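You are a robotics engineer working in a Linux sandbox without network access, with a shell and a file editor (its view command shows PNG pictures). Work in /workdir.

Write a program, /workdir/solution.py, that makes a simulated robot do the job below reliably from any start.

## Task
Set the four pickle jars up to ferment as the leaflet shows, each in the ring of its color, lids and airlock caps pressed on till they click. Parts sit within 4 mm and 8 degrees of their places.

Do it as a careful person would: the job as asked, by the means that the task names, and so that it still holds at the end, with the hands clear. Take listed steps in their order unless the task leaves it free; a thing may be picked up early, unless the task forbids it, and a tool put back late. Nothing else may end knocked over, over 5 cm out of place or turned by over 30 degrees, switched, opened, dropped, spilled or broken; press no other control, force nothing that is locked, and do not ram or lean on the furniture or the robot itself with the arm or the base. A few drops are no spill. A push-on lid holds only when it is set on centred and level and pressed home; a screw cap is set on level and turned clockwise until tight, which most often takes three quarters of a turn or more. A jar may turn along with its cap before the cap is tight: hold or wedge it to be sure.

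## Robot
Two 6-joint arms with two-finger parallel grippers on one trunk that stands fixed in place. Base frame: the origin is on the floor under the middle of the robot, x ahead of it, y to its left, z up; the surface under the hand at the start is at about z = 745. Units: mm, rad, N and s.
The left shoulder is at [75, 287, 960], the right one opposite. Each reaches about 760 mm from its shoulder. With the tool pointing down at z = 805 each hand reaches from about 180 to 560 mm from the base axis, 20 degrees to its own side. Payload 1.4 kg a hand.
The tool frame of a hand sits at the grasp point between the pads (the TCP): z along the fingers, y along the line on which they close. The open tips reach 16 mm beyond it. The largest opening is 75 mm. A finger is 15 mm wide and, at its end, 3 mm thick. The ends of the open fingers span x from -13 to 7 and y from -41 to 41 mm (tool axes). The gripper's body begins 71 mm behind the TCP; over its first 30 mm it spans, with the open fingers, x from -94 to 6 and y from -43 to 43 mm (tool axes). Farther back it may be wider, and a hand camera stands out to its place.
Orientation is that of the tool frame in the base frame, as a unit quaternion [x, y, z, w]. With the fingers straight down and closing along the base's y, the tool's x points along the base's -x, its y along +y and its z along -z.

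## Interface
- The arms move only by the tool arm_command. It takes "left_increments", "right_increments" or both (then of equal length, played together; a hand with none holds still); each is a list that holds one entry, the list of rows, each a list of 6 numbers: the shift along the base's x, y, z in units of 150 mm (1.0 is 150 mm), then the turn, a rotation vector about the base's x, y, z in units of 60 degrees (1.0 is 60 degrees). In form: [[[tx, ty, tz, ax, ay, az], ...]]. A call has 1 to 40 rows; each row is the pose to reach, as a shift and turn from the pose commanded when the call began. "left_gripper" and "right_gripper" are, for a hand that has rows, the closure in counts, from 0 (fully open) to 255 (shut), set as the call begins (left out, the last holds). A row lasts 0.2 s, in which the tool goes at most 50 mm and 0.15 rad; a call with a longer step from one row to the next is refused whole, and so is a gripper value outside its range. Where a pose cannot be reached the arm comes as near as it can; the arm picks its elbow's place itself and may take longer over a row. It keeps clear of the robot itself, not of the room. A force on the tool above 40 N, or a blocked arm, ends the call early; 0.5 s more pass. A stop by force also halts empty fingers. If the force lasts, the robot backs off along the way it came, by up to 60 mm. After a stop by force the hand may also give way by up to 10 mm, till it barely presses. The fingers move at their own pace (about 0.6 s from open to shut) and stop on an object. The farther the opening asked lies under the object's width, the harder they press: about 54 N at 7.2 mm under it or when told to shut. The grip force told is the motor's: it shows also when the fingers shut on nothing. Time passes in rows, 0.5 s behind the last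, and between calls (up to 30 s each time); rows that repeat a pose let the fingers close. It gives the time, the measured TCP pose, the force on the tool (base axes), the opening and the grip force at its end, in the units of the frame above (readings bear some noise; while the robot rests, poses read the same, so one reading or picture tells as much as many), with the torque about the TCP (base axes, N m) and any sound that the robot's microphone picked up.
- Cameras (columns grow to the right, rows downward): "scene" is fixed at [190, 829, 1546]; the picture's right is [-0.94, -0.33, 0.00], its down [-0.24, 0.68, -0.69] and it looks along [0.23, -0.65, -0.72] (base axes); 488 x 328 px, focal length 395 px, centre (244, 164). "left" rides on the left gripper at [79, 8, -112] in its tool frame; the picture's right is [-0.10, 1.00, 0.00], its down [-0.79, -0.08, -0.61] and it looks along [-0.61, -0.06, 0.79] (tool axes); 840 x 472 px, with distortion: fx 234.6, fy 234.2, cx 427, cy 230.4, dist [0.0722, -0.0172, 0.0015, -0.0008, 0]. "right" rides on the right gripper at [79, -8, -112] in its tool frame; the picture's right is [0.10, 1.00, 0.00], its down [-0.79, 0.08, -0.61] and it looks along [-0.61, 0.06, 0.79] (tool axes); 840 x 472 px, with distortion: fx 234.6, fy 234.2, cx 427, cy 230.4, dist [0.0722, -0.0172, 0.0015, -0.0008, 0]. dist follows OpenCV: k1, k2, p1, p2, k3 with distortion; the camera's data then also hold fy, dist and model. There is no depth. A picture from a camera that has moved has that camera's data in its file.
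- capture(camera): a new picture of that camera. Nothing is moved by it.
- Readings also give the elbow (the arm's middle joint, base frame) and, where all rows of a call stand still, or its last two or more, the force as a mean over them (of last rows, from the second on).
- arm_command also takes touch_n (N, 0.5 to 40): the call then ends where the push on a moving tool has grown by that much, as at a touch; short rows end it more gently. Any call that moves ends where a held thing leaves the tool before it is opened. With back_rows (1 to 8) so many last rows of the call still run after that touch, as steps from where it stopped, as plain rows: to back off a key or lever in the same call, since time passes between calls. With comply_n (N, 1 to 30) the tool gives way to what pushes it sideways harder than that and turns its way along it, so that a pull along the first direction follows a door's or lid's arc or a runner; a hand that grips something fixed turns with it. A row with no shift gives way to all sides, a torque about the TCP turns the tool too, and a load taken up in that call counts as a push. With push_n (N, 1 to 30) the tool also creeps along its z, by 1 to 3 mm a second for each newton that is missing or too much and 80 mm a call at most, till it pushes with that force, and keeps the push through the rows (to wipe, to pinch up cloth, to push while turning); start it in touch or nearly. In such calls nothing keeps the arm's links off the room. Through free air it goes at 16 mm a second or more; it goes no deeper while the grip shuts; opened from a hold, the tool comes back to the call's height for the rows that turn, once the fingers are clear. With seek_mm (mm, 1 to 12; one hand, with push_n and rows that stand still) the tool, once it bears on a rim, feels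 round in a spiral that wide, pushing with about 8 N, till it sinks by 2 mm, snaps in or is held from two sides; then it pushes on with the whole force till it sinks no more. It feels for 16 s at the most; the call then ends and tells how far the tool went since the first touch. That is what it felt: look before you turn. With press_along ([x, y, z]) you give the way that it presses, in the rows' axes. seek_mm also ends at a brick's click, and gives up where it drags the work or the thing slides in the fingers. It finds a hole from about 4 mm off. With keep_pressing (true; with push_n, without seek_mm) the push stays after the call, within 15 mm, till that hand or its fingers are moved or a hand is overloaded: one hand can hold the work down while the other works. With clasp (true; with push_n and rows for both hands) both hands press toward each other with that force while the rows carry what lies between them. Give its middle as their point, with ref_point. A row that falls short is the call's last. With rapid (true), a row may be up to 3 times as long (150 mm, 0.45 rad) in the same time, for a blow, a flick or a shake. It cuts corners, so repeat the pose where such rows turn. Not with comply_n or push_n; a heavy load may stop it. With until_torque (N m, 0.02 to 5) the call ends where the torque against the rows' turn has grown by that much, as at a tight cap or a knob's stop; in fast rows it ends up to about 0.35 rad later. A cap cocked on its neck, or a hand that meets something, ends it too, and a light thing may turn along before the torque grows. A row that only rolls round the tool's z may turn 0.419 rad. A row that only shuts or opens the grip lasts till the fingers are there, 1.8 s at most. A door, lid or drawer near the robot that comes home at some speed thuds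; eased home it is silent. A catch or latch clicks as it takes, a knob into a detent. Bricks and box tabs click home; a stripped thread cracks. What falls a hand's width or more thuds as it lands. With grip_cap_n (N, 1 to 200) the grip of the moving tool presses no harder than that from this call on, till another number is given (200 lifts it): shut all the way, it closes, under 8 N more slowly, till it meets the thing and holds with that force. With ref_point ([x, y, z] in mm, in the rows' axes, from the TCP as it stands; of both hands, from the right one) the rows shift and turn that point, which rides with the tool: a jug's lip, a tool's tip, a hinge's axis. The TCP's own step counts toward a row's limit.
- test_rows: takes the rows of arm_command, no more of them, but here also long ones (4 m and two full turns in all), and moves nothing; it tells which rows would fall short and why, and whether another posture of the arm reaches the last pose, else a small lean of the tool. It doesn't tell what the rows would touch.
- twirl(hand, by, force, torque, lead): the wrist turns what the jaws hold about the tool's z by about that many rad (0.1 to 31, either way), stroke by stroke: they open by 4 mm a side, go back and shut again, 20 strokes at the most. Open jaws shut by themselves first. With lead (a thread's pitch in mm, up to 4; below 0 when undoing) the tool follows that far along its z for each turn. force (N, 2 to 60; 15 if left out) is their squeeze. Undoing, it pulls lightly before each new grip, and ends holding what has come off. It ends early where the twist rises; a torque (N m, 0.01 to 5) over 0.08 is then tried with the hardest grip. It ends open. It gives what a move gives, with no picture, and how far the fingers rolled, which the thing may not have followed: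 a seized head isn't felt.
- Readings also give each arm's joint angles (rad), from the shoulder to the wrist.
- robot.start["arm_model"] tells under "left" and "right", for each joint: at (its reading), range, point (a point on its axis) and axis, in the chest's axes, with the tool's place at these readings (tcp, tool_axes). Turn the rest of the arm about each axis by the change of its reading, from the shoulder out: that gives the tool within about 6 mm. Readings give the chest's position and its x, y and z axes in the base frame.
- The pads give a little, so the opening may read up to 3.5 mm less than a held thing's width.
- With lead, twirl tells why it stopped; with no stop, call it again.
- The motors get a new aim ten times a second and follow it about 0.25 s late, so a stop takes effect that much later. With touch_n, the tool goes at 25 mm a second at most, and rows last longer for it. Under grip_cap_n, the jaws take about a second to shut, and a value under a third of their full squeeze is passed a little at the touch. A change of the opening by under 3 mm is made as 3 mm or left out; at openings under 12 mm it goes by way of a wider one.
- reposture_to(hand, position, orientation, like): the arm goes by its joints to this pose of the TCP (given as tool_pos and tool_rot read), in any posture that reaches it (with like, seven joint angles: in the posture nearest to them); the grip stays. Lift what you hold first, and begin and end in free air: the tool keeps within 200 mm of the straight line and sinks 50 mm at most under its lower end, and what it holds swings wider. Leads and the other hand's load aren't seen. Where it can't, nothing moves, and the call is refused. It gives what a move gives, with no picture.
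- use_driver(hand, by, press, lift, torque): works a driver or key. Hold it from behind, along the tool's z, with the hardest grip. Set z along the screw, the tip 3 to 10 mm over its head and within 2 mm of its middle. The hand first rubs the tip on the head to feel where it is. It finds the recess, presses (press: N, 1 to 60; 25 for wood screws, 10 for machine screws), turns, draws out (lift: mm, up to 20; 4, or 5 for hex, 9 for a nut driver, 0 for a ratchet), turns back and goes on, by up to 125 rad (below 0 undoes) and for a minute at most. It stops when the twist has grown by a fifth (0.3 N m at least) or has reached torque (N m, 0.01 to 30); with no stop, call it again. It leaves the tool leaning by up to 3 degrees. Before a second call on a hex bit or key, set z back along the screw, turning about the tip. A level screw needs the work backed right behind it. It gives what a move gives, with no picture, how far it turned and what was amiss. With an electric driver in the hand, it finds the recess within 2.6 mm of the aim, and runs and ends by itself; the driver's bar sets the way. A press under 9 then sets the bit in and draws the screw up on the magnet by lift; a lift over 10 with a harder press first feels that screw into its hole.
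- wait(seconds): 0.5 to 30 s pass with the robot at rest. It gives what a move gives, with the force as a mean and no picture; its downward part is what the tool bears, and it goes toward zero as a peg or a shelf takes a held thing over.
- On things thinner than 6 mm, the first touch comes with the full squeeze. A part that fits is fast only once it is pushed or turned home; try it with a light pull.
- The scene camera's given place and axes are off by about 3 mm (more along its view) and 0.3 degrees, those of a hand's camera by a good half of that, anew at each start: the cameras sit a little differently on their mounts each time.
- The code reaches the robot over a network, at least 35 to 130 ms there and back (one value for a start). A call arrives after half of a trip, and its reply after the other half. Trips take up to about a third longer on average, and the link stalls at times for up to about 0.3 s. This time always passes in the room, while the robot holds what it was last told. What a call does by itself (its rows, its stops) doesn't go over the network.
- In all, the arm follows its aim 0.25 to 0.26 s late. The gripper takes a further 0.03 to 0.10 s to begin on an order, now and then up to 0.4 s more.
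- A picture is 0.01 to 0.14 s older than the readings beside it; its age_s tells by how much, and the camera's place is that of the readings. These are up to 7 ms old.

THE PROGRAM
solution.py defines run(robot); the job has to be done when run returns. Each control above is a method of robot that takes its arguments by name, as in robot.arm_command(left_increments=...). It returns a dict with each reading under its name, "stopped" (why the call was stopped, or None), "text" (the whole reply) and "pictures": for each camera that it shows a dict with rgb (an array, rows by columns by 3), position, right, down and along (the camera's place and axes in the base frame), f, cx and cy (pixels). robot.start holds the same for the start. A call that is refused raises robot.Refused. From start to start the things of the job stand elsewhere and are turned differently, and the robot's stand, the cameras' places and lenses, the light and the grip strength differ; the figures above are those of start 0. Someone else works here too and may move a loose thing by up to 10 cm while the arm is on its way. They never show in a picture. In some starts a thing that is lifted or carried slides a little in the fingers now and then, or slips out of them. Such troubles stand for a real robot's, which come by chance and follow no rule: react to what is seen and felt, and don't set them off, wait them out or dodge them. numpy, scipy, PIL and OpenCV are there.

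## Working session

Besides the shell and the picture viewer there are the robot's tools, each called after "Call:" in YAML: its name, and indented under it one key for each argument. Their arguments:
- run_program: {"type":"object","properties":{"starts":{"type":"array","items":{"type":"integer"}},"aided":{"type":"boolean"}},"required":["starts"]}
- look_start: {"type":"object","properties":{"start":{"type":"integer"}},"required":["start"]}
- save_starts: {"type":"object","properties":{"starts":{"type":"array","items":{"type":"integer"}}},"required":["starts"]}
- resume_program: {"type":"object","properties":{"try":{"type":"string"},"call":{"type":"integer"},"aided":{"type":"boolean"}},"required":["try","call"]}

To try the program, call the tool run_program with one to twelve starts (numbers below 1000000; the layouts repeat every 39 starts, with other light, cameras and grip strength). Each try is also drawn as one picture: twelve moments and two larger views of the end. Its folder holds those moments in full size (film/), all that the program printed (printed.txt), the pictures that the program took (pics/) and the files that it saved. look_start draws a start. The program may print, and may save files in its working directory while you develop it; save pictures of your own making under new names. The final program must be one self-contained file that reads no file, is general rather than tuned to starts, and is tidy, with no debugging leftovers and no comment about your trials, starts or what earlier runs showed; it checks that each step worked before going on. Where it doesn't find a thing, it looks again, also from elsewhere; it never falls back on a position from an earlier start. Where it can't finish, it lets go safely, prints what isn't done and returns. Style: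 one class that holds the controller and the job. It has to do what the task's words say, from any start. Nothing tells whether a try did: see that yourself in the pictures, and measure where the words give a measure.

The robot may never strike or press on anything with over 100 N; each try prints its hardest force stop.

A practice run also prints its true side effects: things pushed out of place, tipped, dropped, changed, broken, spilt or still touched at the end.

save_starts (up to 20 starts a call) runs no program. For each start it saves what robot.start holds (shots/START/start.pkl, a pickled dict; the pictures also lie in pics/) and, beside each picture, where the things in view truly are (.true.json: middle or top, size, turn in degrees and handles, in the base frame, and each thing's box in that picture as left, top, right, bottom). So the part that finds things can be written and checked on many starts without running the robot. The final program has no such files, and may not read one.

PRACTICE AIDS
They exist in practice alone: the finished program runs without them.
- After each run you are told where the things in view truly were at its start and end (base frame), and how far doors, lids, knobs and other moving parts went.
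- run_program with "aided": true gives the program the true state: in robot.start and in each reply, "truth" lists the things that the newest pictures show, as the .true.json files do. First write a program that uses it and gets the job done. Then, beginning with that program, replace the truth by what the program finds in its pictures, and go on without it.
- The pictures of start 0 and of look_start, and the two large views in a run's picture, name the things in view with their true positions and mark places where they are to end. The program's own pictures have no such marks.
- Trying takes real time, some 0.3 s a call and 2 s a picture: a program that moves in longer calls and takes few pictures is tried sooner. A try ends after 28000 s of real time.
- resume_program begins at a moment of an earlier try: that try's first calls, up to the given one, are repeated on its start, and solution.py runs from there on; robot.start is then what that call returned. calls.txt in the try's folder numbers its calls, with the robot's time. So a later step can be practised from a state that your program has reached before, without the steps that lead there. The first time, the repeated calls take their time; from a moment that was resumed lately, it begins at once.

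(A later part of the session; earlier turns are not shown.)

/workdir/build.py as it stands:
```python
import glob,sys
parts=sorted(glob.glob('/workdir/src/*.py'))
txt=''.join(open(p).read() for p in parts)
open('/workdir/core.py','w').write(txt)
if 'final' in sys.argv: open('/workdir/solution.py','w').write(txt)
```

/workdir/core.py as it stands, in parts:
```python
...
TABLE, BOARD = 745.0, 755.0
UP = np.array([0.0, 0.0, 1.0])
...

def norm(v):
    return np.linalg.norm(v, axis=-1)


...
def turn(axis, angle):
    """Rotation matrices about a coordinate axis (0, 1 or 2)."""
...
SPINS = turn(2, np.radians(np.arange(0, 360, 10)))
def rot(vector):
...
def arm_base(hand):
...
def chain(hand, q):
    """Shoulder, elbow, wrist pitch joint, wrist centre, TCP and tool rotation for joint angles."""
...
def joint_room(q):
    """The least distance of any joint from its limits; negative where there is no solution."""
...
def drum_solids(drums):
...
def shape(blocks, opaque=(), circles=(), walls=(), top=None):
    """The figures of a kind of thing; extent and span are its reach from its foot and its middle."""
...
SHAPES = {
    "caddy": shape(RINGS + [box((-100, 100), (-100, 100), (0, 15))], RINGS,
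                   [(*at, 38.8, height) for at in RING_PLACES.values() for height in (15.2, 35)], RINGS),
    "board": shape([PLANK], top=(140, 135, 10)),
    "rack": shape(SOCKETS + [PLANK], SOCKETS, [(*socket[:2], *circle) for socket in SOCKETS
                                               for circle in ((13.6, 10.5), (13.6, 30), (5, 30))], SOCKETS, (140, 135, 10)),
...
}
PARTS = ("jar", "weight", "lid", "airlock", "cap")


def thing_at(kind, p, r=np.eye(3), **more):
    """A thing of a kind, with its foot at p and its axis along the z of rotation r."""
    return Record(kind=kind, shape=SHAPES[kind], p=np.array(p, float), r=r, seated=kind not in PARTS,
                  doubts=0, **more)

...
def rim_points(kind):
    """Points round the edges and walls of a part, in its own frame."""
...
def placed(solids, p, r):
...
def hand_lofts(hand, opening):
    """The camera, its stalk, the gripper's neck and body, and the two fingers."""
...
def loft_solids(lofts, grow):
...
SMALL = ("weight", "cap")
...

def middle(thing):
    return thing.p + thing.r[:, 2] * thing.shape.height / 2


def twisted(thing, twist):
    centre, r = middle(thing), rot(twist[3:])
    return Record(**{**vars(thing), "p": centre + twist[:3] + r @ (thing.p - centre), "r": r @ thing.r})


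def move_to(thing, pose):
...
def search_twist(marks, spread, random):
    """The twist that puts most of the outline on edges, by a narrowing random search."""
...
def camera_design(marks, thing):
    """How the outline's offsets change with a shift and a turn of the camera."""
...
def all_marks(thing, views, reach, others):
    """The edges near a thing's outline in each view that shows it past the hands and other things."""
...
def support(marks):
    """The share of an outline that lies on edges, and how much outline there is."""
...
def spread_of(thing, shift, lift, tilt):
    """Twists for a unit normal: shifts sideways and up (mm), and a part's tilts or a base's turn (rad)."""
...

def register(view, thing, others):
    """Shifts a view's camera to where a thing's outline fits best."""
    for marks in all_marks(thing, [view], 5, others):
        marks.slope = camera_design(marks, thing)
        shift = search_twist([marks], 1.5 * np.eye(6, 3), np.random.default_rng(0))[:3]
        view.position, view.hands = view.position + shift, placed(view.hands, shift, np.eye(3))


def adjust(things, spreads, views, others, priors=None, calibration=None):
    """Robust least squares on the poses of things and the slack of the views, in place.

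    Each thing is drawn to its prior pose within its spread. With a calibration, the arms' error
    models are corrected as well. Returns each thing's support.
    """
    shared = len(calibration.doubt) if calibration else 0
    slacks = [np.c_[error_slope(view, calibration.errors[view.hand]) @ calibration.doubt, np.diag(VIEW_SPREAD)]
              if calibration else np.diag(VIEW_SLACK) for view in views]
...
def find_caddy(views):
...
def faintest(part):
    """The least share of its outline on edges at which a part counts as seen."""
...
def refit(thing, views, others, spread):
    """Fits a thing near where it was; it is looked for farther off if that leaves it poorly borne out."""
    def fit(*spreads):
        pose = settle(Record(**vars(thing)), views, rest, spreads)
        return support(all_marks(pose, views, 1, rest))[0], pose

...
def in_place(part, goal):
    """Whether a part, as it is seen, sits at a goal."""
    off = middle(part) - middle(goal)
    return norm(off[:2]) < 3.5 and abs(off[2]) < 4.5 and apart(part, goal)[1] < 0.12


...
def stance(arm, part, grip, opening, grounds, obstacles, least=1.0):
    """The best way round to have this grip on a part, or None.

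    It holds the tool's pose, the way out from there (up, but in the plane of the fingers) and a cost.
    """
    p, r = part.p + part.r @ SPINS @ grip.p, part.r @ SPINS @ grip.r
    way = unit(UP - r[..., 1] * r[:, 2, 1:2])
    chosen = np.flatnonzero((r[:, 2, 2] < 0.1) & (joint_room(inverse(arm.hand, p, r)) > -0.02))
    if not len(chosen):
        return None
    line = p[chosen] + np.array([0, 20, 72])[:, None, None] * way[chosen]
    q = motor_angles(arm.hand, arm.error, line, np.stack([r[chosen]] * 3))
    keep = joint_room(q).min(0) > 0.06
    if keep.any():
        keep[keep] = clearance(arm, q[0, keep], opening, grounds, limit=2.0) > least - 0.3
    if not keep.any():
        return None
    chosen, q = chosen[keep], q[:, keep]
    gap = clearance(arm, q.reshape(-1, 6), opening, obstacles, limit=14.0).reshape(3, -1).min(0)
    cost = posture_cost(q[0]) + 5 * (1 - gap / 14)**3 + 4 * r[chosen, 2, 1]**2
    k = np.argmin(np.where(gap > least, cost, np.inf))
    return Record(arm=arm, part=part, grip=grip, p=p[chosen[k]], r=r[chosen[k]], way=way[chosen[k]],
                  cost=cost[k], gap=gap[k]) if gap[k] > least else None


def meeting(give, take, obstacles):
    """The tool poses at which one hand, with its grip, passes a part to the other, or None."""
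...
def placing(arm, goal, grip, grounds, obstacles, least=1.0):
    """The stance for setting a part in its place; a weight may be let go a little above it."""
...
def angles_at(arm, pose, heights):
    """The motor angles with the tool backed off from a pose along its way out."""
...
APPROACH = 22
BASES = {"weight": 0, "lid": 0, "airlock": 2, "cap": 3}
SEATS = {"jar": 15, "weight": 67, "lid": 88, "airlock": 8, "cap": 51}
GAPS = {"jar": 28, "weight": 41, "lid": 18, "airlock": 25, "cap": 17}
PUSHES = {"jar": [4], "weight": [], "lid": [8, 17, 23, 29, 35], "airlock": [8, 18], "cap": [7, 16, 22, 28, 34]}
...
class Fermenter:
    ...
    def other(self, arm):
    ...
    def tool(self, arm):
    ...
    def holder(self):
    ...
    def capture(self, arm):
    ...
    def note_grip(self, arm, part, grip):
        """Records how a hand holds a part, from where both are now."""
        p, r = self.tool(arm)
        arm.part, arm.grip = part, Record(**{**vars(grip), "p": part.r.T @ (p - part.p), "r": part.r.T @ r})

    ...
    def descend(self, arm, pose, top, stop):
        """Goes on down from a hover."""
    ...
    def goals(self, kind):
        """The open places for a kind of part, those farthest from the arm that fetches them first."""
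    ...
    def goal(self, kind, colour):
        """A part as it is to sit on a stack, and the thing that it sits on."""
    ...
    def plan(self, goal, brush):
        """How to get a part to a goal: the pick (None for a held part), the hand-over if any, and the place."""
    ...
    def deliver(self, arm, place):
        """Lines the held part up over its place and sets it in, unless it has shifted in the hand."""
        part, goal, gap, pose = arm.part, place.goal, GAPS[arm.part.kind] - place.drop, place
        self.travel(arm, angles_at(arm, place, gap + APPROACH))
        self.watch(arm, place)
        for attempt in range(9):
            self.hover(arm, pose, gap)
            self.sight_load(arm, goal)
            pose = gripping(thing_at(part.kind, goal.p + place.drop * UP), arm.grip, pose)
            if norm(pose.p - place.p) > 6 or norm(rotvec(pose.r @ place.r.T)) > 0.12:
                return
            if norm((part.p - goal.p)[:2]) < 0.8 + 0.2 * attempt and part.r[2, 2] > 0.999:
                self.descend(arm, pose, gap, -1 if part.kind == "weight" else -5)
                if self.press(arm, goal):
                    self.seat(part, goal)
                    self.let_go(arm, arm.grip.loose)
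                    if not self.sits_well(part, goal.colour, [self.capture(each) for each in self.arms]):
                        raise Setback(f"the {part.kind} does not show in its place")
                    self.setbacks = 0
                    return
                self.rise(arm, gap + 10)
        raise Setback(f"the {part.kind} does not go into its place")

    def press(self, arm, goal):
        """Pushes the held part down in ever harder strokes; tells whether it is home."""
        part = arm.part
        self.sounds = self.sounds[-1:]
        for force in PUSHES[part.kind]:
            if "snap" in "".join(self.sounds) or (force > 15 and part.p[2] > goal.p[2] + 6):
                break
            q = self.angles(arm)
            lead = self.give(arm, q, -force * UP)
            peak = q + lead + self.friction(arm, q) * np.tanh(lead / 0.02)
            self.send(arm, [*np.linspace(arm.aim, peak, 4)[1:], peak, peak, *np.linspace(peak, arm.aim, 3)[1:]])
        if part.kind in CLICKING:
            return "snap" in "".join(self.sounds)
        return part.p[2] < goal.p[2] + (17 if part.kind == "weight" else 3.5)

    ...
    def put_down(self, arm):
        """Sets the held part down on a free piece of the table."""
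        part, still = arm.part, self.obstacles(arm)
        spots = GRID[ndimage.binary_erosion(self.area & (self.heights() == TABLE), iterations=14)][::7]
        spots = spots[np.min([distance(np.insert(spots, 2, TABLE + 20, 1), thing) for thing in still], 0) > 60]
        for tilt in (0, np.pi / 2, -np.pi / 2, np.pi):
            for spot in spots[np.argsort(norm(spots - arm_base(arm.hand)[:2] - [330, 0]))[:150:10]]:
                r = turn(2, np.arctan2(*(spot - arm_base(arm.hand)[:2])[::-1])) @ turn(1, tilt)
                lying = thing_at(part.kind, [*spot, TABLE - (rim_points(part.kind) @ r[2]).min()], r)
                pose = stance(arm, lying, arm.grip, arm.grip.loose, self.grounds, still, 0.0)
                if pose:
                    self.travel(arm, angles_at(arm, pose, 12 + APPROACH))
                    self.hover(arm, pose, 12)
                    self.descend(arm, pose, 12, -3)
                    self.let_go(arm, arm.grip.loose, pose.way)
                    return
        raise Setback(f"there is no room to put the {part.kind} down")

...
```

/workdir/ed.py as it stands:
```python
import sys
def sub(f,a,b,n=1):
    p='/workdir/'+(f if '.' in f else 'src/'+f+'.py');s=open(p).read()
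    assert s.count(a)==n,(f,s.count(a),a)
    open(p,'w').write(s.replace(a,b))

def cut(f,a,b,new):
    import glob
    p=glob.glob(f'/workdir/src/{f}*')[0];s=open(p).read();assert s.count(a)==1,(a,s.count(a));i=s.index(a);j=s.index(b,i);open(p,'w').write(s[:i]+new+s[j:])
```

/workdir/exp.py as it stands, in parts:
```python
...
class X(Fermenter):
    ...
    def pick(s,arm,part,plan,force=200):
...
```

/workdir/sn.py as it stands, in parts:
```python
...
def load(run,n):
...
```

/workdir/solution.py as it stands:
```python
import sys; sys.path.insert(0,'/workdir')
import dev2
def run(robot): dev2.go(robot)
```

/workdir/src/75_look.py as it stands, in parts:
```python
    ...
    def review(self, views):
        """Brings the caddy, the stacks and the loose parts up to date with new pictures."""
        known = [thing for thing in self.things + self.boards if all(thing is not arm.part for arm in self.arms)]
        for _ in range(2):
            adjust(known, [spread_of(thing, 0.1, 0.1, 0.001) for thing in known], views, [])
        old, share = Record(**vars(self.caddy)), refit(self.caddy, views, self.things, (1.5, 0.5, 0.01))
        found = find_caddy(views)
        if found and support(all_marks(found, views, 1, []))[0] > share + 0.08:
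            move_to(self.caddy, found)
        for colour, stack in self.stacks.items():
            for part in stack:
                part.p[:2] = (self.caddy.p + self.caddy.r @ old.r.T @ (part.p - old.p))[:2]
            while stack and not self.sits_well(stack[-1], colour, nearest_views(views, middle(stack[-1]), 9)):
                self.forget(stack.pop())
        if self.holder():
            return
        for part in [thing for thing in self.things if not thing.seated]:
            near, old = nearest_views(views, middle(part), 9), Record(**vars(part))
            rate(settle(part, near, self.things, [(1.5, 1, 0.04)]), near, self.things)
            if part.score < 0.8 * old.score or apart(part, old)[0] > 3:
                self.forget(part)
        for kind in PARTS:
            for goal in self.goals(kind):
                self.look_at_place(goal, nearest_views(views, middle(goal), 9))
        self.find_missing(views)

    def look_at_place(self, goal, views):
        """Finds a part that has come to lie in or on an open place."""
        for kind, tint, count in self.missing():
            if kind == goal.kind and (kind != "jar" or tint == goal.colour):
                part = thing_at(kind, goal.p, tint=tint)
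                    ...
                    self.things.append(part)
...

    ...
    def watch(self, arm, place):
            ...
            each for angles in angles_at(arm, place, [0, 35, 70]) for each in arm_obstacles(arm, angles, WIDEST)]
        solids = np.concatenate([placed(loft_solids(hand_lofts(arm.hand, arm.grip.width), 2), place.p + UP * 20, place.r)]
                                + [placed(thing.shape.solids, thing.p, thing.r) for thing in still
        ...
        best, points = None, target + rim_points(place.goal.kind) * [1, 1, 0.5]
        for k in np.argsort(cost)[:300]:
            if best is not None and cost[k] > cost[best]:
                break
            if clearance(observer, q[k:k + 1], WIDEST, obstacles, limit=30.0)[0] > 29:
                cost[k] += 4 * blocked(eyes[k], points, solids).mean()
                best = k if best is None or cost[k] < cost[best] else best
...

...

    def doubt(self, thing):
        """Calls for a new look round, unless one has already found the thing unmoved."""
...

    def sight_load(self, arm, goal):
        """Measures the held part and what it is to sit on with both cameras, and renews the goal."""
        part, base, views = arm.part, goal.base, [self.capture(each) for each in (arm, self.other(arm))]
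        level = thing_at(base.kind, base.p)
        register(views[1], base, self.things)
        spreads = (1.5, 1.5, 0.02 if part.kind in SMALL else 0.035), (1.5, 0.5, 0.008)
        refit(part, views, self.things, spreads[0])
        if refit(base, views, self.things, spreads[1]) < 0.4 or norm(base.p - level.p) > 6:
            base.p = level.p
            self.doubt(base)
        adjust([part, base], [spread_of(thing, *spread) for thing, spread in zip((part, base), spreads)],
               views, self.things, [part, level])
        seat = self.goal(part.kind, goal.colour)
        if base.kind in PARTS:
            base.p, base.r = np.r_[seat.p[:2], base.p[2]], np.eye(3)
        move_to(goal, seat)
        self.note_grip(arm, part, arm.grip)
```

```bash
cd /workdir && cat > e1.py <<'E'
from ed import sub,cut
sub('30_shapes','''PARTS = ("jar", "weight", "lid", "airlock", "cap")
''','''PARTS = ("jar", "weight", "lid", "airlock", "cap")
SEATS = {"jar": 15, "weight": 67, "lid": 88, "airlock": 8, "cap": 59}
VENTED_LID = Record(**{
    **vars(SHAPES["lid"]), "span": 55,
    "circles": SHAPES["lid"].circles + [(*rest, z + SEATS["airlock"]) for *rest, z in SHAPES["airlock"].circles],
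    "walls": np.vstack([SHAPES["lid"].walls, SHAPES["airlock"].walls + np.repeat([0, SEATS["airlock"]], [6, 2])])})
''')
sub('70_control','''BASES = {"weight": 0, "lid": 0, "airlock": 2, "cap": 3}
SEATS = {"jar": 15, "weight": 67, "lid": 88, "airlock": 8, "cap": 51}
''','''BASES = {"weight": 0, "lid": 0, "airlock": 2, "cap": 2}
''')
cut('40_fit','def register(','def adjust(','''def register(view, things, others):
    """Shifts a view's camera to where the outlines of some things fit best."""
    marks = [Record(**{**vars(each), "slope": camera_design(each, thing)})
             for thing in things for each in all_marks(thing, [view], 5, others)]
    if marks:
        shift = search_twist(marks, 1.5 * np.eye(6, 3), np.random.default_rng(0))[:3]
        view.position, view.hands = view.position + shift, placed(view.hands, shift, np.eye(3))


''')
sub('40_fit','''def middle(thing):''','''def copy_of(record, **changes):
    return Record(**{**vars(record), **changes})


def middle(thing):''') if 0 else None
sub('10_geo','''def norm(v):''','''def copy_of(record, **changes):
    return Record(**{**vars(record), **changes})


def norm(v):''')
sub('30_shapes','''VENTED_LID = Record(**{
    **vars(SHAPES["lid"]), "span": 55,
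    "circles": SHAPES["lid"].circles + [(*rest, z + SEATS["airlock"]) for *rest, z in SHAPES["airlock"].circles],
    "walls": np.vstack([SHAPES["lid"].walls, SHAPES["airlock"].walls + np.repeat([0, SEATS["airlock"]], [6, 2])])})
''','''VENTED_LID = copy_of(
    SHAPES["lid"], span=55,
    circles=SHAPES["lid"].circles + [(*rest, z + SEATS["airlock"]) for *rest, z in SHAPES["airlock"].circles],
    walls=np.vstack([SHAPES["lid"].walls, SHAPES["airlock"].walls + np.repeat([0, SEATS["airlock"]], [6, 2])]))
''')
sub('40_fit','Record(**{**vars(each), "slope": camera_design(each, thing)})','copy_of(each, slope=camera_design(each, thing))')
sub('40_fit','Record(**{**vars(thing), "p": centre + twist[:3] + r @ (thing.p - centre), "r": r @ thing.r})','copy_of(thing, p=centre + twist[:3] + r @ (thing.p - centre), r=r @ thing.r)')
sub('50_find','Record(**vars(thing))','copy_of(thing)')
sub('70_control','Record(**{**vars(grip), "p": part.r.T @ (p - part.p), "r": part.r.T @ r})','copy_of(grip, p=part.r.T @ (p - part.p), r=part.r.T @ r)')
sub('75_look','Record(**vars(self.caddy))','copy_of(self.caddy)')
sub('75_look','Record(**vars(part))','copy_of(part)',2)
cut('75_look','    def sight_load(','        self.note_grip(arm, part, arm.grip)\n','''    def sight_load(self, arm, goal):
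        """Measures the held part and what it is to sit on with both cameras, and renews the goal."""
        part, views = arm.part, [self.capture(each) for each in (arm, self.other(arm))]
        base = copy_of(goal.base, shape=VENTED_LID if part.kind == "cap" else goal.base.shape)
        level, others = thing_at(base.kind, base.p), [thing for thing in self.things if thing is not goal.base]
        spreads = (1.5, 1.5, 0.02 if part.kind in SMALL else 0.035), (1.5, 0.5, 0.008)
        register(views[1], [base, part], others + [base])
        self.find_load(arm, views, others + [base], spreads[0])
        if refit(base, views, others, spreads[1]) < 0.4 or norm(base.p - level.p) > 6:
            move_to(base, goal.base)
            self.doubt(goal.base)
        adjust([part, base], [spread_of(thing, *spread) for thing, spread in zip((part, base), spreads)],
               views, others, [part, level])
        if base.kind == "caddy":
            self.move_caddy(base)
        for each in self.stacks[goal.colour]:
            each.p = np.r_[(base.p + base.r[:, 2] * SEATS[part.kind])[:2], each.p[2]]
        move_to(goal, self.goal(part.kind, goal.colour))
''')
sub('75_look','''    def doubt(self, thing):''','''    def find_load(self, arm, views, others, spread):
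        """Fits a held part; if it shows poorly, it may have swung round between the pads."""
        part, (pinch, axes) = arm.part, self.tool(arm)
        held, best = copy_of(part), refit(part, views, others, spread)
        if best < faintest(part) + 0.12:
            others, least = [other for other in others if other is not part], best + 0.1
            for r in rot(np.outer(np.r_[-7:0, 1:8] * 0.2, axes[:, 1])):
                swung = copy_of(held, p=pinch + r @ (held.p - pinch), r=r @ held.r)
                share = refit(swung, views, others, (2, 2, 0.06))
                if share > least:
                    least = share
                    move_to(part, swung)

    def doubt(self, thing):''')
cut('75_look','        old, share = copy_of(self.caddy)','            while stack and not','''        caddy, found = copy_of(self.caddy), find_caddy(views)
        share = refit(caddy, views, [thing for thing in self.things if thing is not self.caddy], (1.5, 0.5, 0.01))
        self.move_caddy(found if found and support(all_marks(found, views, 1, []))[0] > share + 0.08 else caddy)
        for colour, stack in self.stacks.items():
''')
sub('75_look','''    def look_at_place(self''','''    def move_caddy(self, pose):
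        for part in itertools.chain(*self.stacks.values()):
            part.p = np.r_[(pose.p + pose.r @ self.caddy.r.T @ (part.p - self.caddy.p))[:2], part.p[2]]
        move_to(self.caddy, pose)

    def look_at_place(self''')
cut('75_look','        solids = np.concatenate([placed(loft_solids(hand_lofts(arm.hand, arm.grip.width), 2)','        for k in np.argsort(cost)[:300]','''        solids = [placed(drum_solids(thing.shape.blocks), thing.p, thing.r) for thing in still
                  if thing.kind in PARTS and 30 < norm((thing.p - target)[:2]) < 250]
        solids.append(placed(loft_solids(hand_lofts(arm.hand, arm.grip.width), 2), place.p + UP * 20, place.r))
        best, solids, rim = None, np.concatenate(solids), SPINS[::4, :, 0] * place.goal.shape.radius
        points = np.vstack([target + rim + UP * height for height in (-25, -10, 5, 20)])
''')
sub('75_look','cost[k] += 4 * blocked','cost[k] += 6 * blocked')
sub('85_act','self.descend(arm, pose, gap, -1 if part.kind == "weight" else -5)','self.descend(arm, pose, gap, -2)')
sub('85_act','''            if "snap" in "".join(self.sounds) or (force > 15 and part.p[2] > goal.p[2] + 6):
                break
''','''            off = part.p - goal.p
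            astray = abs(off[2]) > 4 and (force > 15 or norm(off[:2]) > 4.5)
            if astray or "snap" in "".join(self.sounds):
                break
''')
cut('85_act','        for tilt in (0, np.pi / 2, -np.pi / 2, np.pi):','                pose = stance(arm, lying','''        for drop, tilt in itertools.product((0, 6, 15, 30), (0, np.pi / 2, -np.pi / 2, np.pi)):
            for spot in spots[np.argsort(norm(spots - arm_base(arm.hand)[:2] - [330, 0]))[:150:10]]:
                r = turn(2, np.arctan2(*(spot - arm_base(arm.hand)[:2])[::-1])) @ turn(1, tilt)
                lying = thing_at(part.kind, [*spot, TABLE + drop - (rim_points(part.kind) @ r[2]).min()], r)
''')
sub('60_plan','keep = joint_room(q).min(0) > 0.06','keep = joint_room(q).min(0) > 0.05 + 0.01 * least')
sub('50_find','return norm(off[:2]) < 3.5 and','return norm(off[:2]) < 4.5 and')
E
python3 e1.py && python3 build.py && sed -n 48,75p src/75_look.py
```

```text
    def heights(self):
        return ground_heights(self.boards + [thing for thing in self.things if thing.seated])

    def missing(self):
        wanted = [(kind, tint, count - sum(thing.kind == kind and thing.tint == tint for thing in self.things))
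                  for kind, tint, count in KIT]
        return [each for each in wanted if each[2] > 0]

    def find_missing(self, views):
        self.things += find_parts(self.missing(), views, self.area, self.heights(), self.things + self.boards)

    def review(self, views):
        """Brings the caddy, the stacks and the loose parts up to date with new pictures."""
        known = [thing for thing in self.things + self.boards if all(thing is not arm.part for arm in self.arms)]
        for _ in range(2):
            adjust(known, [spread_of(thing, 0.1, 0.1, 0.001) for thing in known], views, [])
        caddy, found = copy_of(self.caddy), find_caddy(views)
        share = refit(caddy, views, [thing for thing in self.things if thing is not self.caddy], (1.5, 0.5, 0.01))
        self.move_caddy(found if found and support(all_marks(found, views, 1, []))[0] > share + 0.08 else caddy)
        for colour, stack in self.stacks.items():
            while stack and not self.sits_well(stack[-1], colour, nearest_views(views, middle(stack[-1]), 9)):
                self.forget(stack.pop())
        if self.holder():
            return
        for part in [thing for thing in self.things if not thing.seated]:
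            near, old = nearest_views(views, middle(part), 9), copy_of(part)
            rate(settle(part, near, self.things, [(1.5, 1, 0.04)]), near, self.things)
            if part.score < 0.8 * old.score or apart(part, old)[0] > 3:
```

```bash
cd /workdir && python3 - <<'E'
from ed import sub
sub('60_plan','keep = joint_room(q).min(0) > 0.05 + 0.01 * least','keep = joint_room(q).min(0) > (0.06 if least > 0 else 0.03)')
sub('85_act','        part.seated, part.doubts = True, 0\n','        part.seated, part.doubts, goal.base.doubts = True, 0, 0\n')
E
python3 build.py; cat > t48.py <<'E'
from sn import *
import time
f=load('027_start61',453);h=f.holder();g=f.goals('airlock')[0]
still=[t for t in f.things if t is not h.part]+f.fixtures
for least in (1,-1,-5,-20):
    p=placing(h,g,h.grip,f.grounds,still,least);print(least,p and (p.gap,p.cost,joint_room(angles_at(h,p,[0,20,72]))))
f0=load('027_start61',445);pl=f0.plan(f0.goals('airlock')[0],False);print(pl.meeting, pl.place.arm.hand,pl.place.gap,pl.pick.arm.hand)
if pl.meeting:
    print(pl.pick.grip.p,pl.place.grip.p,pl.meeting[0].gap,h.grip.p)
t=time.time();print(f.plan(g,False),time.time()-t)
E
OMP_NUM_THREADS=1 python3 t48.py 2>&1 | cut -c1-300 | tail
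```

```text
-1 None
-5 None
-20 None
[namespace(p=array([ 359.56,  -22.9 , 1042.21]), r=array([[-0.91, -0.17,  0.37],
       [ 0.38, -0.  ,  0.93],
       [-0.16,  0.98,  0.07]]), way=array([-0.37, -0.93, -0.07]), gap=np.float64(6.954482671904334)), namespace(p=array([ 339.22,   -8.84, 1038.63]), r=array([[-0.98,  0.17,  0.14],
       [-0.14,  0.  , -0.99],
       [-0.17, -0.98,  0.02]]), way=array([-0.14,  0.99, -0.02]), gap=np.float64(6.954482671904334))] left 9.24427781095786 right
[-7.79  0.   46.5 ] [-9.  0. 28.] 6.954482671904334 [-7.09  0.57 45.06]
None 0.30024242401123047
```

```bash
cd /workdir && python3 - <<'E'
from ed import sub
sub('60_plan','def meeting(give, take, obstacles):','def meeting(give, take, obstacles, least):')
sub('60_plan','if gap.max() < 6:','if gap.max() < least:')
sub('60_plan','gap >= max(6, gap.max() - 2)','gap >= max(least, gap.max() - 2)')
sub('80_job','poses = meeting(pick, place, still + self.grounds)','poses = meeting(pick, place, still + self.grounds, 4 if holder else 7)')
E
python3 build.py; OMP_NUM_THREADS=1 python3 t48.py 2>&1 | cut -c1-200 | tail -12; cat t33.py | head -30
```

```text
        [ -0.87,   0.5 ,   0.  , -11.98],
        [ -1.  ,   0.  ,   0.  , -11.98],
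        [ -0.87,  -0.5 ,   0.  , -11.98],
        [ -0.5 ,  -0.87,   0.  , -11.98],
        [ -0.  ,  -1.  ,   0.  , -11.98],
        [  0.5 ,  -0.87,   0.  , -11.98],
        [  0.87,  -0.5 ,   0.  , -11.98],
        [  0.  ,   0.  ,  -1.  ,  13.  ],
        [  0.  ,   0.  ,   1.  , -26.  ]]]), walls=array([[     0. ,      0. ,      0. ,      0. ,     30. , -10000. ,      0. ,     13. ],
       [     0. ,      0. ,      0. ,      0. ,     12.6, -10000. ,     13. ,     26. ]]), circles=[(0, 0, 29.6, 0), (0, 0, 30, 13), (0, 0, 12.4, 13.3), (0, 0, 12.6, 26)], corners=array([], shape=(0, 
       [0., 1., 0.],
       [0., 0., 1.]]), seated=True, doubts=0, tint='white black', match=np.float32(0.6138607), support=np.float64(0.7980864471357758), score=np.float64(0.30575570822709897), strength=np.float32(0.5017
from tl import *
def fake(s):
    cal,cad,B,P,top,leaf,_=pickle.load(open(f'runs/019_start{s}/world.pkl','rb'))
    f=Fermenter.__new__(Fermenter);f.arms=[Record(hand=h,error=cal.errors[h],part=None) for h in SIDE]
    for t in [cad]+B+P: t.shape=SHAPES[t.kind];t.seated=t.kind not in PARTS
    f.caddy=cad;f.things=[cad]+P;f.stacks={c:[] for c in RING_PLACES};f.random=np.random.default_rng(0);f.setbacks=0
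    f.grounds=[TABLE_TOP]+[obstacle([PLANK],b.p,b.r) for b in B];f.fixtures=[BODY,leaf]+[obstacle(SOCKETS,b.p,b.r) for b in B if b.kind=='rack']
    return f
lean=lambda g:np.degrees(np.arctan2(g.r[0,2],-g.r[2,2]))
if __name__=='__main__':
  for s in sys.argv[1:]:
    f=fake(s);t0=time.time();print('start',s)
    for kind in PARTS:
        out=[]
        while f.goals(kind):
            pl=None
            for brush in (False,True):
                for g in f.goals(kind):
                    pl=f.plan(g,brush)
                    if pl: break
                    out.append('x')
                if pl: break
            if not pl: out.append('FAIL '+str([(middle(p).round(),p.r[:,2]) for p in f.loose(kind)]));[f.stacks[g.colour].append(g) for g in f.goals(kind)];break
            a,b=pl.pick,pl.place
            out.append(f"{a.arm.hand[0]}{lean(a.grip):.0f}"+(f">{lean(b.grip):.0f}[{pl.meeting[0].gap:.0f}]" if pl.meeting else '')+f"({a.gap:.0f},{b.gap:.0f})"+('B' if brush else '')+(f'd{b.drop}' if b.drop else ''))
            move_to(a.part,g);a.part.seated=True;f.stacks[g.colour].append(a.part)
        print('  ',kind,' '.join(out))
    print('   t %.0f'%(time.time()-t0))
```

Call:
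run_program:
  starts: [39,40,44,46,59,65,71,92]
  aided: true

```text
start 39: the program ran to its end; ended at 1109 s after 485 calls; force stops 0; side effects: none; picture: runs/028_start39/film.png
truly, at the start (base frame, mm): fermenting caddy middle [441.0, 40.0, 762.0], turned 170.0 degrees; cucumber pickle jar middle [480.0, 339.0, 804.0], turned 169.0 degrees; pickling weight middle [372.0, 372.0, 768.0], turned -178.0 degrees; airlock middle [573.0, -276.0, 775.0], turned -103.0 degrees; carrot pickle jar middle [421.0, 452.0, 804.0], turned -129.0 degrees; pickling weight middle [456.0, 196.0, 765.0], turned -3.0 degrees; airlock middle [554.0, -403.0, 775.0], turned 43.0 degrees; cabbage pickle jar middle [548.0, 493.0, 801.0], turned -43.0 degrees; pickling weight middle [332.0, 453.0, 768.0], turned 34.0 degrees; airlock middle [500.0, -316.0, 785.0], turned -11.0 degrees; lemon pickle jar middle [543.0, 211.0, 804.0], turned 19.0 degrees; pickling weight middle [336.0, 291.0, 768.0], turned 117.0 degrees; airlock middle [291.0, -319.0, 785.0], turned -146.0 degrees; fermenting lid middle [547.0, -137.0, 768.0], turned 176.0 degrees; airlock cap middle [290.0, -161.0, 761.0], turned -120.0 degrees; fermenting lid middle [510.0, -240.0, 768.0], turned -90.0 degrees
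truly, at the end (base frame, mm): fermenting caddy middle [441.0, 40.0, 762.0], turned 170.0 degrees; cucumber pickle jar middle [482.0, -18.0, 809.0], turned 129.0 degrees; pickling weight middle [481.0, -19.0, 839.0], turned 131.0 degrees; airlock middle [499.0, 81.0, 886.0], turned -63.0 degrees; carrot pickle jar middle [382.0, 0.0, 809.0], turned 161.0 degrees; pickling weight middle [401.0, 97.0, 839.0], turned -55.0 degrees; airlock middle [400.0, 97.0, 886.0], turned 102.0 degrees; cabbage pickle jar middle [499.0, 80.0, 809.0], turned -136.0 degrees; pickling weight middle [498.0, 81.0, 839.0], turned -26.0 degrees; airlock middle [482.0, -18.0, 886.0], turned 29.0 degrees; lemon pickle jar middle [401.0, 97.0, 809.0], turned -1.0 degrees; pickling weight middle [383.0, -2.0, 839.0], turned 67.0 degrees; airlock middle [382.0, 0.0, 886.0], turned -56.0 degrees; fermenting lid middle [482.0, -18.0, 861.0], turned -173.0 degrees; airlock cap middle [400.0, 97.0, 913.0], turned -80.0 degrees; fermenting lid middle [382.0, 0.0, 861.0], turned -61.0 degrees
END [5, 5, 5, 5] calls 485 t 1109 cpu 92

start 40: the program ran to its end; ended at 1566 s after 684 calls; force stops 0; side effects: none; picture: runs/028_start40/film.png
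truly, at the start (base frame, mm): fermenting caddy middle [418.0, -28.0, 762.0], turned -90.0 degrees; cucumber pickle jar middle [518.0, 270.0, 804.0], turned -74.0 degrees; pickling weight middle [444.0, 226.0, 768.0], turned -164.0 degrees; airlock middle [383.0, -403.0, 785.0], turned -61.0 degrees; carrot pickle jar middle [410.0, 386.0, 804.0], turned 58.0 degrees; pickling weight middle [358.0, 124.0, 768.0], turned -52.0 degrees; airlock middle [579.0, -377.0, 775.0], turned -140.0 degrees; cabbage pickle jar middle [534.0, 375.0, 804.0], turned 40.0 degrees; pickling weight middle [282.0, 208.0, 764.0], turned 80.0 degrees; airlock middle [404.0, -469.0, 785.0], turned -1.0 degrees; lemon pickle jar middle [438.0, 138.0, 804.0], turned -153.0 degrees; pickling weight middle [363.0, 256.0, 768.0], turned -107.0 degrees; airlock middle [337.0, -489.0, 775.0], turned 67.0 degrees; fermenting lid middle [548.0, -233.0, 768.0], turned -13.0 degrees; airlock cap middle [298.0, -260.0, 761.0], turned 75.0 degrees; fermenting lid middle [510.0, -340.0, 768.0], turned -90.0 degrees
truly, at the end (base frame, mm): fermenting caddy middle [418.0, -28.0, 762.0], turned -90.0 degrees; cucumber pickle jar middle [468.0, 21.0, 809.0], turned -114.0 degrees; pickling weight middle [366.0, -77.0, 839.0], turned 155.0 degrees; airlock middle [367.0, -78.0, 886.0], turned 20.0 degrees; carrot pickle jar middle [468.0, -79.0, 809.0], turned -1.0 degrees; pickling weight middle [468.0, -79.0, 839.0], turned -82.0 degrees; airlock middle [367.0, 21.0, 886.0], turned -90.0 degrees; cabbage pickle jar middle [368.0, 21.0, 809.0], turned -30.0 degrees; airlock middle [467.0, -79.0, 886.0], turned 50.0 degrees; lemon pickle jar middle [367.0, -78.0, 809.0], turned 177.0 degrees;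 pickling weight middle [467.0, 19.0, 839.0], turned -137.0 degrees; airlock middle [468.0, 21.0, 886.0], turned 135.0 degrees; fermenting lid middle [367.0, -78.0, 861.0], turned 15.0 degrees; airlock cap middle [467.0, -79.0, 913.0], turned 64.0 degrees; fermenting lid middle [468.0, -79.0, 861.0], turned -60.0 degrees; airlock cap middle [468.0, 21.0, 913.0], turned -90.0 degrees
Setback: the right arm has no free way
Setback: the right arm has no free way
Setback: the right arm has no free way
Setback: the right arm has no free way
END [5, 5, 5, 5] calls 684 t 1566 cpu 141

start 44: the program ran to its end; ended at 1105 s after 479 calls; force stops 0; side effects: none; picture: runs/028_start44/film.png
truly, at the start (base frame, mm): fermenting caddy middle [335.0, -9.0, 762.0], turned 20.0 degrees; cucumber pickle jar middle [474.0, 295.0, 804.0], turned 3.0 degrees; pickling weight middle [367.0, 265.0, 768.0], turned -11.0 degrees; airlock middle [411.0, -351.0, 770.0], turned 57.0 degrees; carrot pickle jar middle [371.0, 415.0, 804.0], turned -37.0 degrees; pickling weight middle [240.0, 185.0, 768.0], turned 81.0 degrees; airlock middle [352.0, -434.0, 775.0], turned -63.0 degrees; cabbage pickle jar middle [499.0, 446.0, 800.0], turned -64.0 degrees; pickling weight middle [237.0, 413.0, 768.0], turned -7.0 degrees; airlock middle [497.0, -446.0, 775.0], turned -103.0 degrees; lemon pickle jar middle [502.0, 197.0, 804.0], turned -127.0 degrees; pickling weight middle [288.0, 260.0, 768.0], turned 17.0 degrees; airlock middle [252.0, -453.0, 775.0], turned -101.0 degrees; fermenting lid middle [460.0, -200.0, 768.0], turned -90.0 degrees; airlock cap middle [238.0, -203.0, 761.0], turned 99.0 degrees; fermenting lid middle [460.0, -289.0, 768.0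], turned -90.0 degrees
truly, at the end (base frame, mm): fermenting caddy middle [335.0, -9.0, 762.0], turned 20.0 degrees; cucumber pickle jar middle [271.0, 22.0, 809.0], turned -47.0 degrees; pickling weight middle [304.0, -74.0, 839.0], turned -62.0 degrees; airlock middle [305.0, -73.0, 886.0], turned 65.0 degrees; carrot pickle jar middle [365.0, 55.0, 809.0], turned -97.0 degrees; pickling weight middle [400.0, -40.0, 839.0], turned 52.0 degrees; airlock middle [399.0, -39.0, 886.0], turned 8.0 degrees; cabbage pickle jar middle [306.0, -73.0, 809.0], turned -174.0 degrees; pickling weight middle [270.0, 22.0, 839.0], turned -126.0 degrees; airlock middle [365.0, 55.0, 886.0], turned -33.0 degrees; lemon pickle jar middle [399.0, -39.0, 809.0], turned -157.0 degrees; pickling weight middle [364.0, 55.0, 839.0], turned 7.0 degrees; airlock middle [271.0, 22.0, 886.0], turned 29.0 degrees; fermenting lid middle [399.0, -39.0, 861.0], turned -64.0 degrees; airlock cap middle [365.0, 55.0, 913.0], turned 143.0 degrees; fermenting lid middle [365.0, 55.0, 861.0], turned -40.0 degrees
END [5, 5, 5, 5] calls 479 t 1105 cpu 97

start 46: the program ran to its end; ended at 1482 s after 671 calls; force stops 0; side effects: none; picture: runs/028_start46/film.png
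truly, at the start (base frame, mm): fermenting caddy middle [538.0, -24.0, 762.0], turned -81.0 degrees; cucumber pickle jar middle [635.0, 292.0, 804.0], turned -78.0 degrees; pickling weight middle [545.0, 289.0, 768.0], turned -88.0 degrees; airlock middle [524.0, -344.0, 772.0], turned 85.0 degrees; carrot pickle jar middle [542.0, 379.0, 804.0], turned -103.0 degrees; pickling weight middle [521.0, 205.0, 768.0], turned -157.0 degrees; airlock middle [518.0, -445.0, 775.0], turned -44.0 degrees; cabbage pickle jar middle [632.0, 382.0, 804.0], turned -83.0 degrees; pickling weight middle [433.0, 407.0, 768.0], turned 46.0 degrees; airlock middle [640.0, -377.0, 785.0], turned -105.0 degrees; lemon pickle jar middle [390.0, 162.0, 800.0], turned 170.0 degrees; pickling weight middle [455.0, 286.0, 768.0], turned -88.0 degrees; airlock middle [505.0, -508.0, 760.0], turned 135.0 degrees; fermenting lid middle [607.0, -209.0, 768.0], turned -92.0 degrees; airlock cap middle [384.0, -179.0, 761.0], turned -128.0 degrees; fermenting lid middle [604.0, -299.0, 768.0], turned -92.0 degrees
truly, at the end (base frame, mm): fermenting caddy middle [538.0, -23.0, 762.0], turned -81.0 degrees; cucumber pickle jar middle [580.0, 35.0, 809.0], turned -118.0 degrees; pickling weight middle [580.0, 33.0, 839.0], turned -117.0 degrees; airlock middle [496.0, -81.0, 886.0], turned -71.0 degrees; carrot pickle jar middle [597.0, -65.0, 809.0], turned -153.0 degrees; pickling weight middle [595.0, -65.0, 839.0], turned 173.0 degrees; airlock middle [597.0, -64.0, 886.0], turned -5.0 degrees; cabbage pickle jar middle [481.0, 17.0, 809.0], turned -134.0 degrees; pickling weight middle [482.0, 17.0, 839.0], turned -4.0 degrees; airlock middle [580.0, 35.0, 886.0], turned -65.0 degrees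; lemon pickle jar middle [496.0, -81.0, 809.0], turned 117.0 degrees; pickling weight middle [495.0, -82.0, 839.0], turned -128.0 degrees; airlock middle [480.0, 18.0, 886.0], turned -6.0 degrees; fermenting lid middle [481.0, 17.0, 861.0], turned -76.0 degrees; airlock cap middle [597.0, -64.0, 913.0], turned -128.0 degrees; fermenting lid middle [580.0, 35.0, 861.0], turned -62.0 degrees
Setback: the lid does not show where it was
Setback: the airlock does not show where it was
Setback: the airlock does not show where it was
END [5, 5, 5, 5] calls 671 t 1482 cpu 134

start 59: the program ran to its end; ended at 1292 s after 585 calls; force stops 0; side effects: none; picture: runs/028_start59/film.png
truly, at the start (base frame, mm): fermenting caddy middle [516.0, 68.0, 762.0], turned 172.0 degrees; cucumber pickle jar middle [646.0, 342.0, 804.0], turned -78.0 degrees; pickling weight middle [556.0, 338.0, 768.0], turned -88.0 degrees; airlock middle [614.0, -408.0, 775.0], turned 148.0 degrees; carrot pickle jar middle [565.0, 446.0, 804.0], turned -71.0 degrees; pickling weight middle [515.0, 249.0, 768.0], turned -107.0 degrees; airlock middle [509.0, -348.0, 785.0], turned -100.0 degrees; cabbage pickle jar middle [687.0, 475.0, 804.0], turned 144.0 degrees; pickling weight middle [486.0, 447.0, 768.0], turned 180.0 degrees; airlock middle [679.0, -399.0, 775.0], turned 116.0 degrees; lemon pickle jar middle [434.0, 246.0, 804.0], turned 161.0 degrees; pickling weight middle [463.0, 356.0, 768.0], turned 38.0 degrees; airlock middle [427.0, -391.0, 775.0], turned -131.0 degrees; fermenting lid middle [695.0, -120.0, 766.0], turned 130.0 degrees; airlock cap middle [416.0, -120.0, 757.0], turned -105.0 degrees; fermenting lid middle [700.0, -240.0, 768.0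], turned 38.0 degrees
truly, at the end (base frame, mm): fermenting caddy middle [516.0, 68.0, 762.0], turned 172.0 degrees; cucumber pickle jar middle [559.0, 11.0, 809.0], turned -118.0 degrees; pickling weight middle [574.0, 111.0, 839.0], turned -120.0 degrees; airlock middle [474.0, 125.0, 886.0], turned -153.0 degrees; carrot pickle jar middle [460.0, 26.0, 809.0], turned -122.0 degrees; pickling weight middle [460.0, 25.0, 839.0], turned -137.0 degrees; airlock middle [559.0, 11.0, 886.0], turned -71.0 degrees; cabbage pickle jar middle [574.0, 111.0, 809.0], turned 122.0 degrees; pickling weight middle [473.0, 125.0, 839.0], turned 140.0 degrees; airlock middle [460.0, 27.0, 886.0], turned 163.0 degrees; lemon pickle jar middle [474.0, 125.0, 809.0], turned 141.0 degrees; pickling weight middle [559.0, 10.0, 839.0], turned -3.0 degrees; airlock middle [574.0, 111.0, 886.0], turned -61.0 degrees; fermenting lid middle [460.0, 26.0, 861.0], turned 153.0 degrees; airlock cap middle [474.0, 125.0, 913.0], turned -87.0 degrees; fermenting lid middle [559.0, 11.0, 861.0], turned 50.0 degrees
END [5, 5, 5, 5] calls 585 t 1292 cpu 99

start 65: the program ran to its end; ended at 2053 s after 958 calls; force stops 0; side effects: none; picture: runs/028_start65/film.png
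truly, at the start (base frame, mm): fermenting caddy middle [492.0, -89.0, 762.0], turned -102.0 degrees; cucumber pickle jar middle [628.0, 229.0, 804.0], turned -72.0 degrees; pickling weight middle [533.0, 183.0, 768.0], turned 2.0 degrees; airlock middle [543.0, -460.0, 785.0], turned -160.0 degrees; carrot pickle jar middle [526.0, 305.0, 804.0], turned -97.0 degrees; pickling weight middle [434.0, 102.0, 768.0], turned -33.0 degrees; airlock middle [493.0, -539.0, 760.0], turned 9.0 degrees; cabbage pickle jar middle [615.0, 318.0, 804.0], turned -77.0 degrees; pickling weight middle [414.0, 315.0, 768.0], turned -46.0 degrees; airlock middle [404.0, -521.0, 785.0], turned 172.0 degrees; lemon pickle jar middle [524.0, 87.0, 804.0], turned 138.0 degrees; pickling weight middle [405.0, 226.0, 768.0], turned -75.0 degrees; airlock middle [656.0, -538.0, 775.0], turned 61.0 degrees; fermenting lid middle [640.0, -262.0, 766.0], turned -16.0 degrees; airlock cap middle [420.0, -263.0, 761.0], turned -93.0 degrees; fermenting lid middle [679.0, -402.0, 764.0], turned 74.0 degrees
truly, at the end (base frame, mm): fermenting caddy middle [493.0, -88.0, 762.0], turned -102.0 degrees; cucumber pickle jar middle [559.0, -47.0, 813.0], turned -120.0 degrees; pickling weight middle [435.0, -128.0, 839.0], turned -39.0 degrees; airlock middle [424.0, -588.0, 775.0], turned -164.0 degrees; carrot pickle jar middle [533.0, -148.0, 809.0], turned -136.0 degrees; pickling weight middle [533.0, -148.0, 839.0], turned -63.0 degrees; airlock middle [493.0, -539.0, 760.0], turned 9.0 degrees; cabbage pickle jar middle [455.0, -30.0, 809.0], turned -117.0 degrees; pickling weight middle [456.0, -31.0, 839.0], turned -86.0 degrees; airlock middle [351.0, -546.0, 775.0], turned 173.0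 degrees; lemon pickle jar middle [435.0, -127.0, 809.0], turned 108.0 degrees; pickling weight middle [565.0, -45.0, 842.0], turned -94.0 degrees; airlock middle [656.0, -538.0, 775.0], turned 61.0 degrees; fermenting lid middle [455.0, -30.0, 861.0], turned -7.0 degrees; airlock cap middle [420.0, -263.0, 761.0], turned -93.0 degrees; fermenting lid middle [435.0, -127.0, 861.0], turned 100.0 degrees
Setback: stopped in row 9 (left hand): the arm was blocked; the commanded pose is now the measured one
Setback: the jar does not show where it was
Setback: the lid does not show where it was
Setback: the airlock does not go into its place
Setback: the airlock has to be taken anew
Setback: the airlock does not go into its place
Setback: the airlock does not go into its place
Setback: the airlock has to be taken anew
Setback: the airlock does not go into its place
Setback: the airlock does not go into its place
Not done in the green ring: airlock, cap
Not done in the orange ring: airlock, cap
Not done in the purple ring: airlock, cap
Not done in the yellow ring: airlock, cap
END [3, 3, 3, 3] calls 958 t 2053 cpu 153

start 71: the program ran to its end; ended at 1347 s after 601 calls; force stops 0; side effects: pj cabbage on the floor; picture: runs/028_start71/film.png
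truly, at the start (base frame, mm): fermenting caddy middle [485.0, 8.0, 762.0], turned -88.0 degrees; cucumber pickle jar middle [564.0, 299.0, 804.0], turned -86.0 degrees; pickling weight middle [405.0, 290.0, 768.0], turned -83.0 degrees; airlock middle [486.0, -440.0, 775.0], turned 26.0 degrees; carrot pickle jar middle [500.0, 433.0, 804.0], turned -171.0 degrees; pickling weight middle [318.0, 178.0, 764.0], turned 91.0 degrees; airlock middle [395.0, -401.0, 770.0], turned 31.0 degrees; cabbage pickle jar middle [588.0, 384.0, 804.0], turned -180.0 degrees; pickling weight middle [347.0, 422.0, 768.0], turned 84.0 degrees; airlock middle [413.0, -454.0, 775.0], turned 87.0 degrees; lemon pickle jar middle [483.0, 111.0, 792.0], turned -42.0 degrees; pickling weight middle [328.0, 330.0, 768.0], turned 116.0 degrees; airlock middle [546.0, -445.0, 775.0], turned 69.0 degrees; fermenting lid middle [581.0, -187.0, 768.0], turned -80.0 degrees; airlock cap middle [327.0, -151.0, 756.0], turned -94.0 degrees; fermenting lid middle [560.0, -290.0, 768.0], turned -90.0 degrees
truly, at the end (base frame, mm): fermenting caddy middle [485.0, 7.0, 762.0], turned -87.0 degrees; cucumber pickle jar middle [534.0, 60.0, 809.0], turned -155.0 degrees; pickling weight middle [405.0, 290.0, 768.0], turned -83.0 degrees; airlock middle [486.0, -440.0, 775.0], turned 26.0 degrees; carrot pickle jar middle [537.0, -41.0, 809.0], turned 131.0 degrees; pickling weight middle [318.0, 178.0, 764.0], turned 91.0 degrees; airlock middle [395.0, -401.0, 770.0], turned 31.0 degrees; pickling weight middle [347.0, 422.0, 768.0], turned 84.0 degrees; airlock middle [413.0, -454.0, 775.0], turned 87.0 degrees; lemon pickle jar middle [436.0, -45.0, 809.0], turned -45.0 degrees; pickling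 weight middle [328.0, 330.0, 768.0], turned 116.0 degrees; airlock middle [546.0, -445.0, 775.0], turned 69.0 degrees; fermenting lid middle [581.0, -187.0, 768.0], turned -80.0 degrees; airlock cap middle [327.0, -151.0, 756.0], turned -94.0 degrees; fermenting lid middle [560.0, -290.0, 768.0], turned -90.0 degrees; airlock cap middle [324.0, -231.0, 759.0], turned -179.0 degrees
Setback: the jar does not show where it was
Setback: the caddy does not show where it was
Setback: the jar has slipped out of the left hand
Setback: no jar is to be seen within reach
Setback: no jar is to be seen within reach
Setback: no jar is to be seen within reach
Setback: no jar is to be seen within reach
Setback: no jar is to be seen within reach
Setback: no jar is to be seen within reach
Not done in the green ring: weight, lid, airlock, cap
Not done in the orange ring: weight, lid, airlock, cap
Not done in the purple ring: jar, weight, lid, airlock, cap
Not done in the yellow ring: weight, lid, airlock, cap
END [1, 1, 0, 1] calls 601 t 1347 cpu 179

start 92: the program ran to its end; ended at 1380 s after 629 calls; force stops 0; side effects: none; picture: runs/028_start92/film.png
truly, at the start (base frame, mm): fermenting caddy middle [507.0, -49.0, 762.0], turned -85.0 degrees; cucumber pickle jar middle [679.0, 243.0, 800.0], turned 88.0 degrees; pickling weight middle [598.0, 302.0, 768.0], turned -2.0 degrees; airlock middle [737.0, -427.0, 760.0], turned -97.0 degrees; carrot pickle jar middle [503.0, 362.0, 804.0], turned 55.0 degrees; pickling weight middle [461.0, 123.0, 768.0], turned -150.0 degrees; airlock middle [429.0, -582.0, 760.0], turned -177.0 degrees; cabbage pickle jar middle [608.0, 395.0, 800.0], turned 171.0 degrees; pickling weight middle [405.0, 364.0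, 768.0], turned 155.0 degrees; airlock middle [588.0, -507.0, 775.0], turned -136.0 degrees; lemon pickle jar middle [610.0, 150.0, 804.0], turned -115.0 degrees; pickling weight middle [385.0, 185.0, 768.0], turned -125.0 degrees; airlock middle [369.0, -508.0, 775.0], turned 164.0 degrees; fermenting lid middle [668.0, -261.0, 766.0], turned 165.0 degrees; airlock cap middle [401.0, -201.0, 759.0], turned 164.0 degrees; fermenting lid middle [637.0, -357.0, 768.0], turned -125.0 degrees
truly, at the end (base frame, mm): fermenting caddy middle [507.0, -49.0, 762.0], turned -85.0 degrees; cucumber pickle jar middle [552.0, 5.0, 809.0], turned 71.0 degrees; pickling weight middle [464.0, -103.0, 839.0], turned -53.0 degrees; airlock middle [462.0, -103.0, 886.0], turned -83.0 degrees; carrot pickle jar middle [562.0, -95.0, 809.0], turned 1.0 degrees; pickling weight middle [550.0, 5.0, 839.0], turned -160.0 degrees; airlock middle [453.0, -3.0, 886.0], turned -20.0 degrees; cabbage pickle jar middle [453.0, -3.0, 809.0], turned 86.0 degrees; pickling weight middle [454.0, -4.0, 839.0], turned 103.0 degrees; airlock middle [561.0, -94.0, 886.0], turned -85.0 degrees; lemon pickle jar middle [462.0, -103.0, 809.0], turned -149.0 degrees; pickling weight middle [562.0, -93.0, 839.0], turned -155.0 degrees; airlock middle [552.0, 5.0, 886.0], turned -128.0 degrees; fermenting lid middle [462.0, -103.0, 861.0], turned 179.0 degrees; airlock cap middle [462.0, -103.0, 913.0], turned 121.0 degrees; fermenting lid middle [552.0, 5.0, 861.0], turned -83.0 degrees
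END [5, 5, 5, 5] calls 629 t 1380 cpu 101
```

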